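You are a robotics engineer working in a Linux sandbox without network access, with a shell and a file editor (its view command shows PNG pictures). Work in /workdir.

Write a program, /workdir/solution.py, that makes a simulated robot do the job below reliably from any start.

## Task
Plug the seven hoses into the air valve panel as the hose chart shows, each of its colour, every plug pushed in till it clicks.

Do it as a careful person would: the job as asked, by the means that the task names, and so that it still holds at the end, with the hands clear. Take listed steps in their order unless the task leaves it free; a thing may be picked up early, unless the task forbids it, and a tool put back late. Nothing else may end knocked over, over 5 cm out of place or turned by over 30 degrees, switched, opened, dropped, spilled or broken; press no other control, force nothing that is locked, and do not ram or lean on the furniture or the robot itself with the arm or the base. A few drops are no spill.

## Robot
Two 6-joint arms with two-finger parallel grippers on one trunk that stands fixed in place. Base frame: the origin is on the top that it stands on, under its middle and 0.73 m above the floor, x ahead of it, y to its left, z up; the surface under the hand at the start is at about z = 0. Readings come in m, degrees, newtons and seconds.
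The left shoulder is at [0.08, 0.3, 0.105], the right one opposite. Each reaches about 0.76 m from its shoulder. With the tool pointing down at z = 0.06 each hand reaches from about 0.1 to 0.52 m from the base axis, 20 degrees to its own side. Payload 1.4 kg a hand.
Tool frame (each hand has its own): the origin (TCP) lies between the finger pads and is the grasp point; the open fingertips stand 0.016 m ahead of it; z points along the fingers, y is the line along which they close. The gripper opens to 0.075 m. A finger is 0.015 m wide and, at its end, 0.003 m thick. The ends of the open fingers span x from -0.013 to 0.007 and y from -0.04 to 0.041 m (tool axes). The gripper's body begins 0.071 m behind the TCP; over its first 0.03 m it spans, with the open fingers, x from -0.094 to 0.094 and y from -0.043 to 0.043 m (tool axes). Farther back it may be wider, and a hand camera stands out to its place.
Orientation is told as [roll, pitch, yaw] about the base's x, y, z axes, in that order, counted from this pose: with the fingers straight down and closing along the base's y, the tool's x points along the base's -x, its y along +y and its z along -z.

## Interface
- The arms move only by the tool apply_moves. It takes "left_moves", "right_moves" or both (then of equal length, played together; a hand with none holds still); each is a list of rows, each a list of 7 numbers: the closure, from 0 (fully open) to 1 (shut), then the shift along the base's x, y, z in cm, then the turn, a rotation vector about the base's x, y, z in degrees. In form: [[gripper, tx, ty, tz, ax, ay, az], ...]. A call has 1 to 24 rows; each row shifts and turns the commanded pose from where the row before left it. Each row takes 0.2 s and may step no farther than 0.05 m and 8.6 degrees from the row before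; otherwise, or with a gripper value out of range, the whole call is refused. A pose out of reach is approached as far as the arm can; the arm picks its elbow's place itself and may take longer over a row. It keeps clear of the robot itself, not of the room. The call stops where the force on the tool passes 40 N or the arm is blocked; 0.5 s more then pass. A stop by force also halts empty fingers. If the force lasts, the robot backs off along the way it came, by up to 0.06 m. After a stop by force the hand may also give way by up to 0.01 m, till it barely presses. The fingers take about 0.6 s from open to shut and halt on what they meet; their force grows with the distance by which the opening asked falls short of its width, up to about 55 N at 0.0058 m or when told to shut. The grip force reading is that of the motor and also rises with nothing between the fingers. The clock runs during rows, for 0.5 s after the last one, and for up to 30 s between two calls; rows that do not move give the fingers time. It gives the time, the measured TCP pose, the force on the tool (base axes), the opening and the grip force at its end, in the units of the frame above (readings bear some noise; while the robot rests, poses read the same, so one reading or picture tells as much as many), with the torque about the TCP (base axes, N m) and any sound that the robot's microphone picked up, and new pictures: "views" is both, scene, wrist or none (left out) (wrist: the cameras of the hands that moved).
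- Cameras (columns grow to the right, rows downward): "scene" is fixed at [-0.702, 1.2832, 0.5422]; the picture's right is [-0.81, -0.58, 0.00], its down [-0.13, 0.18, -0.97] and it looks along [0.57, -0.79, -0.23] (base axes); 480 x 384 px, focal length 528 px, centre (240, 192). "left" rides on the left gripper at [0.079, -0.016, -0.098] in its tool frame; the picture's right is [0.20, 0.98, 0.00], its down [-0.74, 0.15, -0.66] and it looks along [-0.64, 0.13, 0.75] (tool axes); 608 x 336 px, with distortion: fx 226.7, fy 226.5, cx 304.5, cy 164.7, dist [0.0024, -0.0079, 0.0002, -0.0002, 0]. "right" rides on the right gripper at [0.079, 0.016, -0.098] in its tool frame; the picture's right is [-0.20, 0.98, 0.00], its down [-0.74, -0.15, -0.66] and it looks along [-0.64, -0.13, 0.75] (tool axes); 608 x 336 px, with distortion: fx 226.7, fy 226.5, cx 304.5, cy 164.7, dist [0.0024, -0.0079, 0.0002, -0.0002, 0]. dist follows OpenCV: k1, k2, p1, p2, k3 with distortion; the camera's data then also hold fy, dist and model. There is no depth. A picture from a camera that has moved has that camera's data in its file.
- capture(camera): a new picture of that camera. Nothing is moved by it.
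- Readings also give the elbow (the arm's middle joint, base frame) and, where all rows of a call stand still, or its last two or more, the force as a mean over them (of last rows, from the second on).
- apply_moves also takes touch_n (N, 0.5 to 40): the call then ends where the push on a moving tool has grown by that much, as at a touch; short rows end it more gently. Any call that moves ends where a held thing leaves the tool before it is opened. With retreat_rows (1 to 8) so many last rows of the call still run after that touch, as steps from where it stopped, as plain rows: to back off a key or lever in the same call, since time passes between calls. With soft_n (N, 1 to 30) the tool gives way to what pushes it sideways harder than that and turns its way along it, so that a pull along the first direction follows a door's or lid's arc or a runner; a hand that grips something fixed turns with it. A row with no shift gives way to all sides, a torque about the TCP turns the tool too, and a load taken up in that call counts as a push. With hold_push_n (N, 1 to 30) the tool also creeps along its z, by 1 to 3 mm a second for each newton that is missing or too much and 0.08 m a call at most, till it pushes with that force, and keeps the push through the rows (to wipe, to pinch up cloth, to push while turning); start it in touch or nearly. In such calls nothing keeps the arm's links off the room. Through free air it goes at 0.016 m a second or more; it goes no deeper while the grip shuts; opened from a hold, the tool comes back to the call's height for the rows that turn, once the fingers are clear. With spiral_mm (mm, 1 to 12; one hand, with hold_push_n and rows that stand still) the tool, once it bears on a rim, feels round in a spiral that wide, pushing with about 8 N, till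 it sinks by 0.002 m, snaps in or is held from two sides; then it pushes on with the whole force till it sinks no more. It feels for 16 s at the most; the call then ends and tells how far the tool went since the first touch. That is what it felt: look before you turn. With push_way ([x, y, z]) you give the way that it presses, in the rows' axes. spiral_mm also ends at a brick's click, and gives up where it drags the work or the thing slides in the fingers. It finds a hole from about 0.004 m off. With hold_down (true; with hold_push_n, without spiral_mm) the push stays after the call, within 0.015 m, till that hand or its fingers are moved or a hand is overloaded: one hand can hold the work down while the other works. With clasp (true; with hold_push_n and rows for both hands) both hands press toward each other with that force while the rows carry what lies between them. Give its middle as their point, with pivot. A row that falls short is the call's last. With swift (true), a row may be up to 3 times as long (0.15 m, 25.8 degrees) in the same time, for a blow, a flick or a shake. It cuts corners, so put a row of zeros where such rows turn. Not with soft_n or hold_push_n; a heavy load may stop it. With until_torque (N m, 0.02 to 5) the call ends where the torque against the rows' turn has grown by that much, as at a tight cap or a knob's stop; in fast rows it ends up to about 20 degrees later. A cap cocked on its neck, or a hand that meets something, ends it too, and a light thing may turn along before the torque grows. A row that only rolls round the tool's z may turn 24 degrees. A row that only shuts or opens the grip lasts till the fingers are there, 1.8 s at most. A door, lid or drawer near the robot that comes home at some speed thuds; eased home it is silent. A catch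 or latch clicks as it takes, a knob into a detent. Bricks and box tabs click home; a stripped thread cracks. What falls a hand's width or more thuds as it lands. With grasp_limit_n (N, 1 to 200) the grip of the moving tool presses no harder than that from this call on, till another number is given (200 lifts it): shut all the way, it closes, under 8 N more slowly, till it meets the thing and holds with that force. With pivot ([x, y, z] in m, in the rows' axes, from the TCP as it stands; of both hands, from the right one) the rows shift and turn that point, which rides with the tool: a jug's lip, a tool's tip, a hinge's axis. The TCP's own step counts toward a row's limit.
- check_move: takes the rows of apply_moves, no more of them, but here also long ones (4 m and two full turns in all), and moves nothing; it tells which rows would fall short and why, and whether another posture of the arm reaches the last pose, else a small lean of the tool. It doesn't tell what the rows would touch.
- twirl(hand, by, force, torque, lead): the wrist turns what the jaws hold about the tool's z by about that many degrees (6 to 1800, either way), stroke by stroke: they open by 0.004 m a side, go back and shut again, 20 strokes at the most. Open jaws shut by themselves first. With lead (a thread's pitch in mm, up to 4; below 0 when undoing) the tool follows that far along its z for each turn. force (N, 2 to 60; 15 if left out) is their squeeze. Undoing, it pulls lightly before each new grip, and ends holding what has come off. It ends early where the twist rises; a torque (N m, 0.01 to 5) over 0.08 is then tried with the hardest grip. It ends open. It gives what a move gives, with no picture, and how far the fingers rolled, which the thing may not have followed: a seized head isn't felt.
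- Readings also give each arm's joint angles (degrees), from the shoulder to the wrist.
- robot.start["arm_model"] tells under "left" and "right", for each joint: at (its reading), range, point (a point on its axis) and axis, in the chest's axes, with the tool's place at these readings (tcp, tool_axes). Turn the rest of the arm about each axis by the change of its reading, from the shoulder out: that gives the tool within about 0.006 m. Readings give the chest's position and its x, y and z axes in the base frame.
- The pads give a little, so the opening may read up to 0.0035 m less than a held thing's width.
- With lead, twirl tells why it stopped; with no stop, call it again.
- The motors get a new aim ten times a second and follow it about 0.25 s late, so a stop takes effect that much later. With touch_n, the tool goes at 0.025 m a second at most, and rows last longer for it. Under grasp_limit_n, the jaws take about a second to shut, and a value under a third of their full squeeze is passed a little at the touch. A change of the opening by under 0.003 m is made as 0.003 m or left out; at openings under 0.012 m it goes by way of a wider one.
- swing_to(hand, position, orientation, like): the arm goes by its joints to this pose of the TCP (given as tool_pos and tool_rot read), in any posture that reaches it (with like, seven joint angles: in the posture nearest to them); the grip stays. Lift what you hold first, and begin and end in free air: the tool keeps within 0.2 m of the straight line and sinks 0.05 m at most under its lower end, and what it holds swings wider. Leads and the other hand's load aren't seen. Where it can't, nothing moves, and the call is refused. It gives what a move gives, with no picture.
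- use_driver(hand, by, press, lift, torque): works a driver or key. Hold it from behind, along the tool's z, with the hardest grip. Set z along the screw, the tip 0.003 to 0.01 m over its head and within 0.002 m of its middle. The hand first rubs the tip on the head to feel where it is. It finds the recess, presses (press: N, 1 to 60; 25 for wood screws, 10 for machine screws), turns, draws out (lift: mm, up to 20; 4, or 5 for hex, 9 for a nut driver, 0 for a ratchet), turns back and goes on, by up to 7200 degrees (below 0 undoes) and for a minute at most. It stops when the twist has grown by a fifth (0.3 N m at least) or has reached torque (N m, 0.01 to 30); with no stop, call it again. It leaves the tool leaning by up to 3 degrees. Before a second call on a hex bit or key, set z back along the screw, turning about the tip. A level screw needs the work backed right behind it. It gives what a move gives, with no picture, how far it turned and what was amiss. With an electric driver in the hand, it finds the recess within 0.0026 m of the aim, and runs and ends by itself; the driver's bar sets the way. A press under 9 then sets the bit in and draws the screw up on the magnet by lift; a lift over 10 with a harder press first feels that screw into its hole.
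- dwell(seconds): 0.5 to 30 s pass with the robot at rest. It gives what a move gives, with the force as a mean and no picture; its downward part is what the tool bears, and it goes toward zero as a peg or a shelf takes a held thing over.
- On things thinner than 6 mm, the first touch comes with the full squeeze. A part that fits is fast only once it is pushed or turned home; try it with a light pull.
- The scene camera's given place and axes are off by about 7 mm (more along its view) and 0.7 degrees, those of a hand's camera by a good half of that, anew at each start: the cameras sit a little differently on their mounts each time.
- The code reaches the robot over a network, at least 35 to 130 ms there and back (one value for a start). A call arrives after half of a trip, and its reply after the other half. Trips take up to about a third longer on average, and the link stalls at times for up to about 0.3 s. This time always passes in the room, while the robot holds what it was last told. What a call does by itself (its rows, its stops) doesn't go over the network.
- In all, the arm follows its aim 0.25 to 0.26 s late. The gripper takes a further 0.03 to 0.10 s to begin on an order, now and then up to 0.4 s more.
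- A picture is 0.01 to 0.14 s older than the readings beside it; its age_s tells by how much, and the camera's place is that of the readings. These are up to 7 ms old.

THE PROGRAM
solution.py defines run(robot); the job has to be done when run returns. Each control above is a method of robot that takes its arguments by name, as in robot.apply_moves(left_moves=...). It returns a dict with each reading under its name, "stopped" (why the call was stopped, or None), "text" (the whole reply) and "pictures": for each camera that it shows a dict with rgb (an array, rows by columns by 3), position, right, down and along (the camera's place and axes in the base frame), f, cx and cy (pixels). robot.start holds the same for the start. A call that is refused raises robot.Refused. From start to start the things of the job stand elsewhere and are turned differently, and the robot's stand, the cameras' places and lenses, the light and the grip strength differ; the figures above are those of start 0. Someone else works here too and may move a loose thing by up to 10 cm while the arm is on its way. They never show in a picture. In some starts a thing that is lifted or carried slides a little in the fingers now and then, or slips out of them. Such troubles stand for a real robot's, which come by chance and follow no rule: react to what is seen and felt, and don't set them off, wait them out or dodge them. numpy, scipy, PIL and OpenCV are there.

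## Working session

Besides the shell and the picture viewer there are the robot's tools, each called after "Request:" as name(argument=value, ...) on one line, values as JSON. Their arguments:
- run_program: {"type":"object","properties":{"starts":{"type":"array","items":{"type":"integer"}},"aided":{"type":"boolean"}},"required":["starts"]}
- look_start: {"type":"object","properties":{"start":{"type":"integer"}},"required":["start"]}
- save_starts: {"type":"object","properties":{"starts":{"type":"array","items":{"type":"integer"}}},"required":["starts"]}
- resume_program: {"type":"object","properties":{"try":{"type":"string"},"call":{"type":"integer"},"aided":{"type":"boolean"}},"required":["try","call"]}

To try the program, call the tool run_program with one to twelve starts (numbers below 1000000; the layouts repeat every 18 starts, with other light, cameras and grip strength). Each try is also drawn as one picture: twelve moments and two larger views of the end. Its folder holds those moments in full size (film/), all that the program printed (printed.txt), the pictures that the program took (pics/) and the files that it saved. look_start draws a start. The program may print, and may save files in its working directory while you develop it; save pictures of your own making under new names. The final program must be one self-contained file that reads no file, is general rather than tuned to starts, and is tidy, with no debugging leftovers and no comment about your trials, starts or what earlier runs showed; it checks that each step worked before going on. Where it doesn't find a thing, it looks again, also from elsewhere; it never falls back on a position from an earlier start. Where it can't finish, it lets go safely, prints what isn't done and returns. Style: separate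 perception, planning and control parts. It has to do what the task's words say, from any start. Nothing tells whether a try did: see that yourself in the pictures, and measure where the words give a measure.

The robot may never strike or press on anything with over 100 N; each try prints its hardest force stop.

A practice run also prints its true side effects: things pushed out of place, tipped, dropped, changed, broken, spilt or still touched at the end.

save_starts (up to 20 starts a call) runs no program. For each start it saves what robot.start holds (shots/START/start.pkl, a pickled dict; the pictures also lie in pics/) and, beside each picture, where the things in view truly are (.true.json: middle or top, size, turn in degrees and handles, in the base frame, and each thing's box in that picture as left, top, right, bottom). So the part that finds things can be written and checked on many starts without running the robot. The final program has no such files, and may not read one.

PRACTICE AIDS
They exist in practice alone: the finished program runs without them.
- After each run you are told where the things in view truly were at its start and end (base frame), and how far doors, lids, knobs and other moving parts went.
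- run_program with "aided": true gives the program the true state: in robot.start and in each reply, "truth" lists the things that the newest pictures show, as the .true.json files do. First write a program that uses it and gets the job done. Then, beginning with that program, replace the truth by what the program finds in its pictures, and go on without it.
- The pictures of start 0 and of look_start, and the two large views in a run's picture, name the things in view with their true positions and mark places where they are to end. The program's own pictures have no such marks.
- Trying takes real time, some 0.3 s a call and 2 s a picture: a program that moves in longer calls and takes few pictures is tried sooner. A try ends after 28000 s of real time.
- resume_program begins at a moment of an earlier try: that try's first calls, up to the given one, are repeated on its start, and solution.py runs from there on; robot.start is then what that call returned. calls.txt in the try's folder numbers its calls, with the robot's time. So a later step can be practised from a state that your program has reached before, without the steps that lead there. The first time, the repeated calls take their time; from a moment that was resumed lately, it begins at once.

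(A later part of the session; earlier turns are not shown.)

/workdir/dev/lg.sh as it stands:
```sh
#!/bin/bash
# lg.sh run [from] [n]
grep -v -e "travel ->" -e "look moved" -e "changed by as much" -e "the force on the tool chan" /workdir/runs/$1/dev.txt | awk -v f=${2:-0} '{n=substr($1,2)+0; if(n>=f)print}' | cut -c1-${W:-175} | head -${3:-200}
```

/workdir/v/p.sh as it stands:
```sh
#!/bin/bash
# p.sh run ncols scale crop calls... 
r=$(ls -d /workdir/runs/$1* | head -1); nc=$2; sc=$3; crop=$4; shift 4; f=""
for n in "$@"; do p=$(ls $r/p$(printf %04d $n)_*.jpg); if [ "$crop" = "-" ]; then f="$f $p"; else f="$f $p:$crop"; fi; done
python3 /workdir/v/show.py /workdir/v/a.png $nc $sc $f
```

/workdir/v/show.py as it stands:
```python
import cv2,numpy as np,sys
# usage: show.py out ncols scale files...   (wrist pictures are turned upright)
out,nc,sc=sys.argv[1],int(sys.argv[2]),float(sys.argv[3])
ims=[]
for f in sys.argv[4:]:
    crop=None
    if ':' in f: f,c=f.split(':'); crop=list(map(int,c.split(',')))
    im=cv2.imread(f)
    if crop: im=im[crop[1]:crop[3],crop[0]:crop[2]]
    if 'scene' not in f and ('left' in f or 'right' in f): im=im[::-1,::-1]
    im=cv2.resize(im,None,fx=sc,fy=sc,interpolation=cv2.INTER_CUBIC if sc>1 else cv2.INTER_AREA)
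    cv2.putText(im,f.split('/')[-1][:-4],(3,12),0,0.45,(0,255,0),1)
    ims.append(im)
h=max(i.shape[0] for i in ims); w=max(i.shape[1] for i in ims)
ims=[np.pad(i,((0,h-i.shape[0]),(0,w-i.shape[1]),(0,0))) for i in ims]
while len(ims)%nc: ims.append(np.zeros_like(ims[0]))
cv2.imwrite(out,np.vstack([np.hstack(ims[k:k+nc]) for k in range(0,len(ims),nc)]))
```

```bash
cd /workdir && W=190 dev/lg.sh 031_start2 43 75 | grep -v STOP
```

```text
[43]  insert -> True (76.1s)
[43] plug_in ==== (Hose(colour='red', sockets=(12, 14)), None, 0.0) sim 82 real 207 pics 12
[48]   find_plugs -> 2 views: red [395. 229.   8.] ax[-6.5  6.9 -3.1] sc 0.90; red [567. 202.  15.] ax[-3.9 -8.9  2.1] sc 0.79; red [562. 214.  20.] ax[-8.5  1.3  5.1] sc 0.79; red [394. 229
[50]   find_plugs -> 3 views: red [394. 229.   9.] ax[-6.7  6.9 -2.7] sc 0.82; red [523. 201.  40.] ax[ -0.7 -10.    0.2] sc 0.67; red [393. 229.   9.] ax[-6.7  6.9 -2.8] sc 0.69 
[50]  scan -> red [394. 229.   9.] ax[-6.7  6.9 -2.7] sc 0.82 (29.9s)
[50]  take left red [394. 229.   9.] ax[-6.7  6.9 -2.7] sc 0.82 | p[11.5  0.  10.5] phi 0 along -11.0 | tool [402. 226.  21.] h -51 lean 24
[52]   find_again -> True red [394. 230.   8.] ax[-6.6  7.  -2.9] sc 0.82 drop 0.0 err [ -1.6  -1.1 -46.2]  (2.0s)
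[55]   find_again -> True red [362. 243.   7.] ax[-6.5  7.6 -0.2] sc 0.82 drop 0.1 err [-29.2  11.   -5.6]  
[58]   find_again -> True red [341. 252.   7.] ax[-5.3  8.5 -0.3] sc 0.82 drop 1.0 err [-23.2   6.1  -4.4]  (1.6s)
[62]  take -> p[12.5 -0.  14.5] phi -1 along -12.0 w 12.5 (70.5s)
[62]  stand_up [ 80. 144.] sense -1 slope 25 end 80
[65]   measure_held -> p[12.5  0.  14.5] phi -1 along -12.0 w 12.3  
[71]    TROUBLE measure_held the plug does not sit well in the fingers
[71]  put_down [436. 259.  70.] h 90 lean 0
[77] plug_in ==== (Hose(colour='red', sockets=(12, 14)), None, 0.4) sim 146 real 392 pics 20
[81]   find_plugs -> 2 views: red [421. 225.   6.] ax[-0.1 -9.7 -2.4] sc 0.96; red [567. 210.  16.] ax[-5.8 -6.7  4.6] sc 0.67; red [421. 225.   6.] ax[-0.  -9.7 -2.4] sc 0.83 
[81]  scan -> red [421. 225.   6.] ax[-0.1 -9.7 -2.4] sc 0.96 (9.6s)
[81]  take left red [421. 225.   6.] ax[-0.1 -9.7 -2.4] sc 0.96 | p[ 7.6  0.  18.9] phi 50 along -11.0 | tool [422. 242.  17.] h 90 lean 36
[83]   find_again -> True red [420. 223.   6.] ax[ 0.  -9.7 -2.4] sc 0.96 drop 0.0 err [ -0.1  -4.3 -42.4]  
[86]   find_again -> True red [421. 221.   7.] ax[ 0.2 -9.7 -2.5] sc 0.96 drop 2.9 err [ 0.7 -0.2 -2. ]  
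[88]  take -> p[ 7.6 -0.  18.9] phi 52 along -11.0 w 11.7 (27.7s)
[88]  insert 12 [387.  -4.  71.] h 30 lean 38 land None
[90]   measure_held -> p[ 8.1  0.6 20.1] phi 52 along -12.2 w 11.7  
[93]   dip after 2 nudges from [-1.1  2.7  6. ] to [-1.   2.8 -1.3] tilt [1.2 0.5] F [-2.5  2.4  1.6]
[94]   see_pressed -> flex [-0.9 -0.4 -0.2] rot [-0.  -0.1 -0.1] F [-2.5  2.4  1.6] 
[94]   measure_held -> p[ 9.9  0.1 16.6] phi 55 along -10.4 w 11.7  
[99]   dip after 2 nudges from [ 0.6 -0.1  2.5] to [ 0.4 -0.  -0.7] tilt [4.4 2.1] F [-2.   2.9  0.5]
[103]   dip after 2 nudges from [-0.2 -0.7  3.6] to [-0.8 -0.5 -0.9] tilt [3.4 2.8] F [-0.6  0.6 -0.4]
[104]   dip after 0 nudges from [-0.8 -0.5 -0.9] to [-1.1 -0.4 -2.1] tilt [3.3 3. ] F [-3.3  2.1  5.1]
[110]   dip after 4 nudges from [-0.2  0.9  1.1] to [ 0.1  1.8 -0.3] tilt [3.7 3.3] F [-2.1  0.8  1.7]
[114]   dip after 2 nudges from [ 1.3 -1.4  2.8] to [ 0.9 -1.1 -0.5] tilt [4.2 2. ] F [-2.5  2.5  1.4]
[118]   dip after 2 nudges from [-0.6 -0.3  5.6] to [-1.  -0.1 -0.9] tilt [3.3 2.9] F [-0.6  0.9  1.2]
[119]   dip after 0 nudges from [-1.  -0.1 -0.9] to [-1.  -0.1 -2. ] tilt [3.2 3. ] F [-4.2  2.1  6.2]
[123]   dip after 2 nudges from [1.8 0.5 4. ] to [1.2 0.6 0.3] tilt [4. 3.] F [0.  0.2 0.8]
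[127]   dip after 2 nudges from [-0.6  1.4  2.5] to [-0.9  1.5 -0.1] tilt [4.  2.5] F [-1.2  1.8  2.8]
[132]   dip after 3 nudges from [ 3.3 -5.4  7.1] to [ 2.8 -4.8  0.1] tilt [4.8 0.6] F [-0.9  1.8  3.7]
[133]   see_pressed -> flex [-0.1  0.3 -0.1] rot [ 0.1  0.  -0.1] F [-0.9  1.8  3.7] 
[133]   measure_held -> p[ 9.9  0.  16.7] phi 55 along -10.5 w 11.7  
[138]   dip after 2 nudges from [-0.1 -0.6  4.1] to [ 0.3 -0.8  1.8] tilt [4.3 2.2] F [-0.5  0.7  1.1]
[139]   dip after 0 nudges from [ 0.3 -0.8  1.8] to [-0.5 -0.8 -2.2] tilt [4.  2.6] F [-2.4  2.1  5. ]
[144]   dip after 3 nudges from [-0.5 -0.2  4.3] to [-0.9  0.5 -0.8] tilt [3.7 3. ] F [-1.2  2.   1.2]
[145]   dip after 0 nudges from [-0.9  0.5 -0.8] to [-1.  -0.5 -2.5] tilt [3.6 3.3] F [-4.7  4.   4.8]
[150]   dip after 3 nudges from [0.6 0.5 2. ] to [0.4 0.7 0.3] tilt [3.9 3.3] F [-0.9  0.8  0.9]
[154]   dip after 2 nudges from [-1.2 -1.   2.3] to [-1.2 -0.9  1.6] tilt [3.5 2.5] F [-0.2  0.4  0.8]
[155]   dip after 0 nudges from [-1.2 -0.9  1.6] to [-1.2 -1.  -3.4] tilt [3.3 3. ] F [-1.2  0.9  3.7]
[156]    > heard: snap
[156]   press -> (0.014, 20) tip [ -5.    0.6 -19.2] tilt [-0.8  1.1] F [-3.5 -0.3 24.2] w 11.7 (6.0s)
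[157]   press -> (0.013, 0) tip [ -1.3  -0.8 -13.4] tilt [0.1 0.5] F [-3.2  2.1  1.1] w 11.7 (2.7s)
[159]  insert -> True (207.1s)
[159] plug_in ==== (Hose(colour='red', sockets=(12, 14)), 5, 0.4) sim 244 real 637 pics 29
[159]  take left red [376. 155.  52.] ax[ -0.  -0. -10.] sc 1.00 | p[ 2.2  0.  15.2] phi 70 along -5.0 | tool [376. 159.  67.] h -90 lean 20
[162]   find_again -> True red [376. 157.  52.] ax[-0.1  1.2 -9.9] sc 1.00 drop 0.0 err [  1.7 -11.1 -40.3]  
[164]   find_again -> True red [376. 156.  52.] ax[-0.3  2.5 -9.7] sc 1.00 drop 0.0 err [-1.5 -3.4 -2.5]  (1.5s)
[166]   find_again -> True red [376. 156.  52.] ax[-0.3  1.8 -9.8] sc 1.00 drop 0.0 err [-1.4  2.   0.3]  (1.9s)
[168]   > heard: pop
[168]  take -> p[ 2.9 -0.  14.8] phi 73 along -4.8 w 11.7 (36.8s)
[168]  insert 14 [462.  18.  67.] h -75 lean 17 land None
[170]   measure_held -> p[ 1.2  0.5 15.8] phi 83 along -5.4 w 11.7  
[170]  insert -> False (12.2s)
[170]  put_down [227.  -2.  70.] h -30 lean 0
[174]  TROUBLE plug_in the plug could not be brought upright
[176] plug_in ==== (Hose(colour='red', sockets=(12, 14)), None, 0.8) sim 275 real 722 pics 33
[180]   find_plugs -> 2 views: red [248.  -6.  17.] ax[-3.8  7.7 -5.1] sc 0.91; red [248.  -6.  18.] ax[-3.7  7.8 -5. ] sc 0.75 
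[180]  scan -> red [248.  -6.  17.] ax[-3.8  7.7 -5.1] sc 0.91 (12.4s)
[182]  take right red [248.  -6.  17.] ax[-3.8  7.7 -5.1] sc 0.91 | p[-7.9  0.  17.6] phi 140 along -11.0 | tool [247. -20.  30.] h 151 lean 44
[185]   find_again -> True red [248.  -5.  16.] ax[ 2.   7.5 -6.3] sc 0.91 drop 0.0 err [  8.2  30.3 -34.2]  
[188]   find_again -> True red [240. -11.  16.] ax[-2.6  7.8 -5.7] sc 0.91 drop 8.4 err [  1.  -11.6 -13. ]  (1.6s)
[191]   find_again -> True red [245.  -2.  15.] ax[-4.7  7.6 -4.5] sc 0.91 drop 0.0 err [ 8.7 10.1  0.6]  (1.6s)
[196]  take -> p[-4.1 -0.  20.8] phi 139 along -10.2 w 12.0 (51.7s)
[196]  stand_up [-105.  -36.] sense 1 slope 55 end 70
[199]    TROUBLE measure_held the plug does not sit well in the fingers
[199]  put_down [225.  -2.  70.] h 150 lean 0
[205] plug_in ==== (Hose(colour='red', sockets=(12, 14)), None, 1.2000000000000002) sim 338 real 869 pics 39
[209]   find_plugs -> 2 views: red [242.  11.  14.] ax[-0.4  9.  -4.3] sc 0.97; red [242.  11.  14.] ax[-0.4  9.1 -4.2] sc 0.82; red [243.   5.   8.] ax[-0.3  1.6 -9.9] sc 0.56 
[209]  scan -> red [242.  11.  14.] ax[-0.4  9.  -4.3] sc 0.97 (11.4s)
```

```bash
cd /workdir && ls runs/031_start2/*.jpg | xargs -n1 basename | sed 's/p0*//;s/.jpg//' | tr '\n' ' '; v/p.sh 031_start2 3 1 - 45 48 50 52 55 61 64 71 79
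```

```text
2_left 5_right 8_left 10_left 12_left 14_left 17_left 21_left 27_left 30_left 33_left 36_left 46_left 48_left 50_left 52_left 55_left 58_left 65_left 71_left 79_left 81_left 83_left 86_left 90_left 94_left 97_left 133_left 136_left 162_left 164_left 166_left 170_left 178_left 180_left 185_right 188_right 191_right 199_right 207_right 209_right 212_right 215_right 219_right 227_right 229_right 235_right 243_right ls: cannot access '/workdir/runs/031_start2/p0045_*.jpg': No such file or directory
ls: cannot access '/workdir/runs/031_start2/p0061_*.jpg': No such file or directory
ls: cannot access '/workdir/runs/031_start2/p0064_*.jpg': No such file or directory
```

```bash
cd /workdir && sed -i 's#p=$(ls $r/p$(printf %04d $n)_\*.jpg);#p=$(ls $r/p*.jpg | awk -v n=$n -F/ '"'"'substr($NF,2,4)+0>=n{print;exit}'"'"');#' v/p.sh && v/p.sh 031_start2 3 1 - 46 48 50 52 55 58 65 71 79
```

```text
(no output)
```

View /workdir/v/a.png

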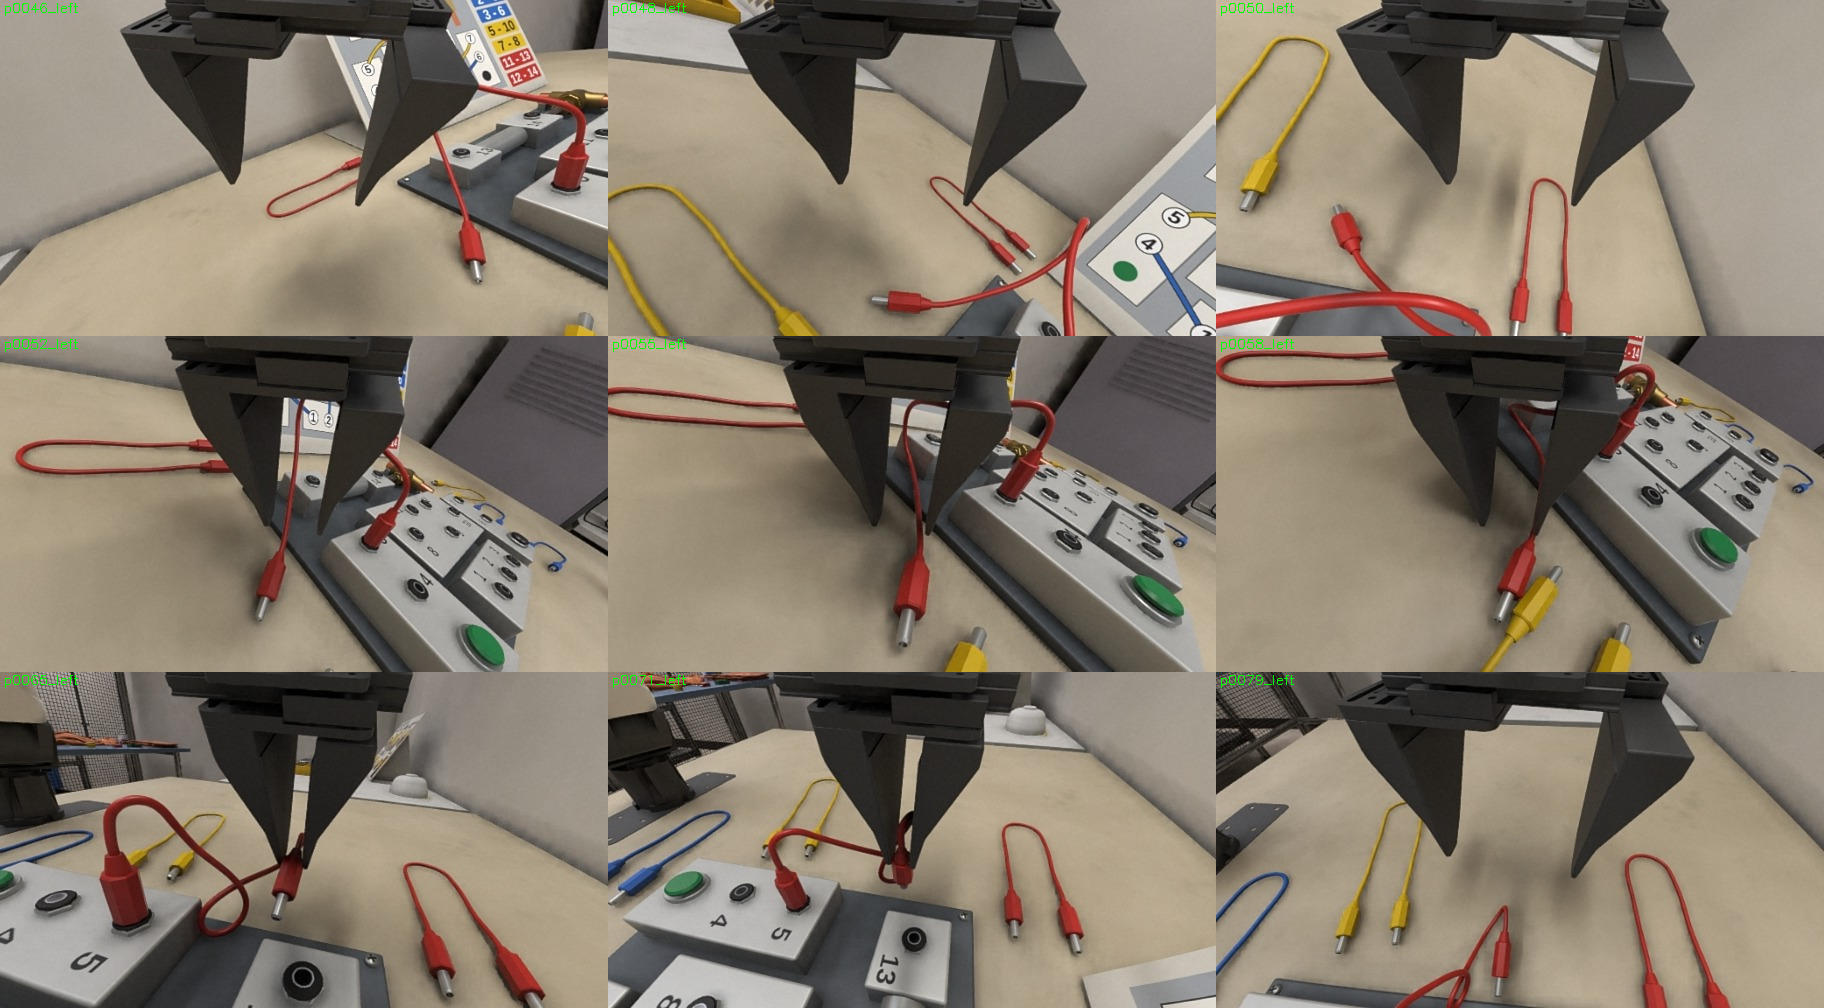

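```bash
cd /workdir && W=170 dev/lg.sh 031_start16 45 16 | grep -v STOP; W=170 dev/lg.sh 031_start5 160 22 | grep -v STOP; grep -E "^\[16[0-3]\]" runs/031_start5/dev.txt | cut -c1-200;  W=150 dev/lg.sh 031_start5 200 30; v/p.sh 031_start16 3 1 - 53 56 59 && cp v/a.png v/b.png;  v/p.sh 031_start5 3 1 - 162 165 167 169 172 178 && python3 -c "
import cv2,numpy as np
cv2.imwrite('/workdir/v/a.png',np.vstack([cv2.imread('/workdir/v/b.png'),cv2.imread('/workdir/v/a.png')]))"
```

```text
[45]  insert -> True (83.9s)
[45] plug_in ==== (Hose(colour='red', sockets=(12, 14)), None, 0.0) sim 88 real 224 pics 12
[49]   find_plugs -> 2 views: red [375. 532.   6.] ax[ 9.1  2.6 -3.1] sc 0.85; red [470. 519.  24.] ax[-2.4 -5.5 -8. ] sc 0.62 
[51]   find_plugs -> 3 views: red [379. 531.   9.] ax[ 9.2  2.5 -3. ] sc 0.74; red [470. 519.  26.] ax[-2.3 -7.4 -6.3] sc 0.60 
[51]  scan -> red [379. 531.   9.] ax[ 9.2  2.5 -3. ] sc 0.74 (25.5s)
[51]  take left red [379. 531.   9.] ax[ 9.2  2.5 -3. ] sc 0.74 | p[-6.6  0.  18.9] phi 130 along -11.0 | tool [364. 527.  22.] h 15 lean 32
[53]   find_again -> True red [378. 532.   9.] ax[ 9.4  2.5 -2.5] sc 0.74 drop 0.0 err [ -2.7  -1.5 -45.7]  (2.0s)
[56]   find_again -> True red [380. 547.   9.] ax[ 8.1  5.2 -2.5] sc 0.74 drop 0.0 err [2.5 8.2 0.6]  (1.6s)
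[60]   find_again -> False red [380. 547.   9.] ax[ 8.1  5.2 -2.5] sc 0.74 drop 0.0 err [-0.9  0.7 -0.3]  (1.6s)
[61]   TROUBLE take the fingers did not close on the plug's body
[63] plug_in ==== (Hose(colour='red', sockets=(12, 14)), None, 0.4) sim 118 real 297 pics 18
[68]   find_plugs -> 2 views: red [402. 560.   9.] ax[ 8.4  5.3 -1.5] sc 0.93; red [402. 560.   9.] ax[ 8.4  5.3 -1.4] sc 0.80 
[68]  scan -> red [402. 560.   9.] ax[ 8.4  5.3 -1.5] sc 0.93 (15.7s)
[68]  take left red [402. 560.   9.] ax[ 8.4  5.3 -1.5] sc 0.93 | p[-10.3   0.   12.4] phi 170 along -11.0 | tool [394. 554.  21.] h 31 lean 5
[70]   find_again -> True red [402. 560.   9.] ax[ 8.5  5.1 -1.5] sc 0.93 drop 0.0 err [ -0.1   1.9 -50.8]  
[72]   find_again -> True red [401. 559.   9.] ax[ 8.4  5.2 -1.5] sc 0.93 drop 0.0 err [-1.7 -2.7  0.3]  (2.0s)
[160]  insert -> True (76.8s)
[160] plug_in ==== (Hose(colour='red', sockets=(11, 13)), None, 0.0) sim 271 real 728 pics 40
[163]     TROUBLE run the left arm was held up
[163] plug_in ==== (Hose(colour='red', sockets=(11, 13)), None, 0.4) sim 281 real 742 pics 41
[167]   find_plugs -> 2 views: red [472. 367.  10.] ax[-5.3  8.1 -2.5] sc 0.97; red [482. 355.   6.] ax[ 6.1 -5.6 -5.6] sc 0.65; red [471. 368.  10.] ax[-5.3  8.2 -2.3] s
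[167]  scan -> red [472. 367.  10.] ax[-5.3  8.1 -2.5] sc 0.97| truth d[ -11. -254.   40.] tilt 0 (est 75) (12.3s)
[167]  take left red [472. 367.  10.] ax[-5.3  8.1 -2.5] sc 0.97 | p[11.3  0.  12.4] phi 10 along -11.0 | tool [478. 358.  23.] h -56 lean 5
[169]   find_again -> True red [459. 365.  10.] ax[-0.8  9.8 -1.7] sc 0.97 drop 0.0 err [-15.2  -3.4 -44.4] | truth d[   1. -253.   39.] tilt 0 (est 80) 
[173]   find_again -> False red [459. 365.  10.] ax[-0.8  9.8 -1.7] sc 0.97 drop 0.0 err [0.5 1.4 1.5] | truth d[   1. -253.   39.] tilt 0 (est 80) 
[174]   TROUBLE take the fingers did not close on the plug's body
[176] plug_in ==== (Hose(colour='red', sockets=(11, 13)), None, 0.8) sim 304 real 797 pics 45
[180]   find_plugs -> 2 views: red [406. 372.   7.] ax[-4.2  8.9 -1.8] sc 0.87 
[183]   find_plugs -> 3 views: red [405. 372.   9.] ax[-4.4  8.8 -1.8] sc 0.90 
[185]   find_plugs -> 4 views: red [405. 372.   9.] ax[-4.3  8.8 -1.8] sc 0.85 
[185]  scan -> red [405. 372.   9.] ax[-4.3  8.8 -1.8] sc 0.85| truth d[  57. -259.   41.] tilt 0 (est 80) (35.7s)
[185]  take left red [405. 372.   9.] ax[-4.3  8.8 -1.8] sc 0.85 | p[11.5  0.  10.5] phi 0 along -11.0 | tool [410. 364.  21.] h -65 lean 12
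[187]   find_again -> True red [404. 370.   8.] ax[-4.3  8.9 -1.8] sc 0.85 drop 0.0 err [ -2.1  -2.5 -46.4] | truth d[  57. -258.   41.] tilt 0 (est 80) 
[189]   find_again -> True red [404. 370.   8.] ax[-4.3  8.9 -1.7] sc 0.85 drop 0.0 err [ 0.6 -0.8 -0.7] | truth d[  57. -258.   42.] tilt 0 (est 80) (1.5s)
[191]  take -> p[10.8  0.  11. ] phi -1 along -10.3 w 11.8 (23.6s)
[191]  stand_up [ 80. 144.] sense -1 slope 25 end 90
[194]   measure_held -> p[ 8.8  0.  11. ] phi -1 along -8.3 w 11.8  
[200]   measure_held -> p[ 2.   0.4 21.9] phi 83 along -11.5 w 11.9  
[160]  insert -> True (76.8s)
[160] plug_in ==== (Hose(colour='red', sockets=(11, 13)), None, 0.0) sim 271 real 728 pics 40
[161]   travel -> left [483. 344. 110.] h 96 lean 0 F [-3.5 -1.  -1.7] (6.1s)
[163]     TROUBLE run the left arm was held up
[163] plug_in ==== (Hose(colour='red', sockets=(11, 13)), None, 0.4) sim 281 real 742 pics 41
[200]   measure_held -> p[ 2.   0.4 21.9] phi 83 along -11.5 w 11.9  
[200]  insert 11 [389. 140.  74.] h 42 lean 8 land None
[202]   measure_held -> p[ 3.4 -0.4 16.1] phi 62 along -6.3 w 11.9  
[205]   dip after 2 nudges from [-2.4  3.5  7. ] to [-3.3  4.5  1.5] tilt [-16.2 -10.2] F [-3.2  2.2  5.2]
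[206]   see_pressed -> flex [ 0.4 -0.1  2. ] rot [-0.  -0.2  0. ] F [-3.2  2.2  5.2] (1.9s)
[206]   measure_held -> p[ 0.7  0.3 20.4] phi 60 along -8.7 w 11.9 | truth d[ 65. -37. -10.] tilt 0 (est 22) 
[212]   dip after 3 nudges from [ 0.6 -0.3  5.4] to [-0.5  0.4 -1.4] tilt [-16.3  -9.6] F [0.4 1.  1.3]
[213]   dip after 0 nudges from [-0.5  0.4 -1.4] to [-0.8  0.4 -2.5] tilt [-16.5  -9.4] F [-3.3  1.8  5.7]
[218]   dip after 3 nudges from [ 0.9 -1.4  4.7] to [-0.1 -0.5 -1.8] tilt [-15.8  -6.6] F [-1.   0.8  1.2]
[219]   dip after 0 nudges from [-0.1 -0.5 -1.8] to [-0.7 -0.7 -2.5] tilt [-16.1  -6.5] F [-3.1  0.9  6.2]
[222]   dip after 1 nudges from [1.5 0.  4. ] to [-0.9  1.2 -1.1] tilt [-15.7  -6.4] F [-0.3  0.8  1.1]
[223]   dip after 0 nudges from [-0.9  1.2 -1.1] to [-1.1  1.  -2.7] tilt [-15.9  -6.3] F [-2.9  1.4  5.7]
[226]   dip after 1 nudges from [ 2.  -0.6  5.8] to [ 1.   0.1 -1.4] tilt [-14.9  -7.1] F [-2.5  1.4  3. ]
[227]   dip after 0 nudges from [ 1.   0.1 -1.4] to [ 1.   0.4 -2.4] tilt [-15.1  -6.9] F [-3.4  1.7  6.7]
[230]   dip after 1 nudges from [ 1.6 -2.   5.2] to [-0.1 -1.5 -1.7] tilt [-14.7  -6.6] F [-1.7  0.3  2.4]
[231]   dip after 0 nudges from [-0.1 -1.5 -1.7] to [-0.1 -1.4 -2.7] tilt [-14.9  -6.5] F [-2.9  1.8  6.8]
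[234]   dip after 1 nudges from [1.9 0.7 4.7] to [ 0.6  1.5 -1.6] tilt [-14.6  -5.7] F [-0.8  2.1  4.3]
[235]   dip after 0 nudges from [ 0.6  1.5 -1.6] to [ 0.4  1.4 -2.2] tilt [-14.6  -5.7] F [-2.3  1.3  6. ]
[242]   dip after 5 nudges from [-0.8 -0.5  3.6] to [-1.8 -0.2 -2.7] tilt [-12.4  -5.3] F [-3.6  2.3  0.7]
[243]   dip after 0 nudges from [-1.8 -0.2 -2.7] to [-1.2 -0.6 -4.6] tilt [-12.8  -5.1] F [-2.9  2.   4.3]
[244]    > heard: snap
[244]   press -> (0.014, 20) tip [ -6.2  -0.5 -22.6] tilt [-1.5  1. ] F [-0.1 -0.3 24.9] w 11.9 (8.2s)
[245]   press -> (0.013, 0) tip [  0.1   0.6 -15.2] tilt [-0.1  0.9] F [-1.8  1.1  3.3] w 11.9 (3.4s)
[247]  insert -> True (195.7s)
[247] stopped by harness
[247] END sim 409 real 1119 pics 56
```

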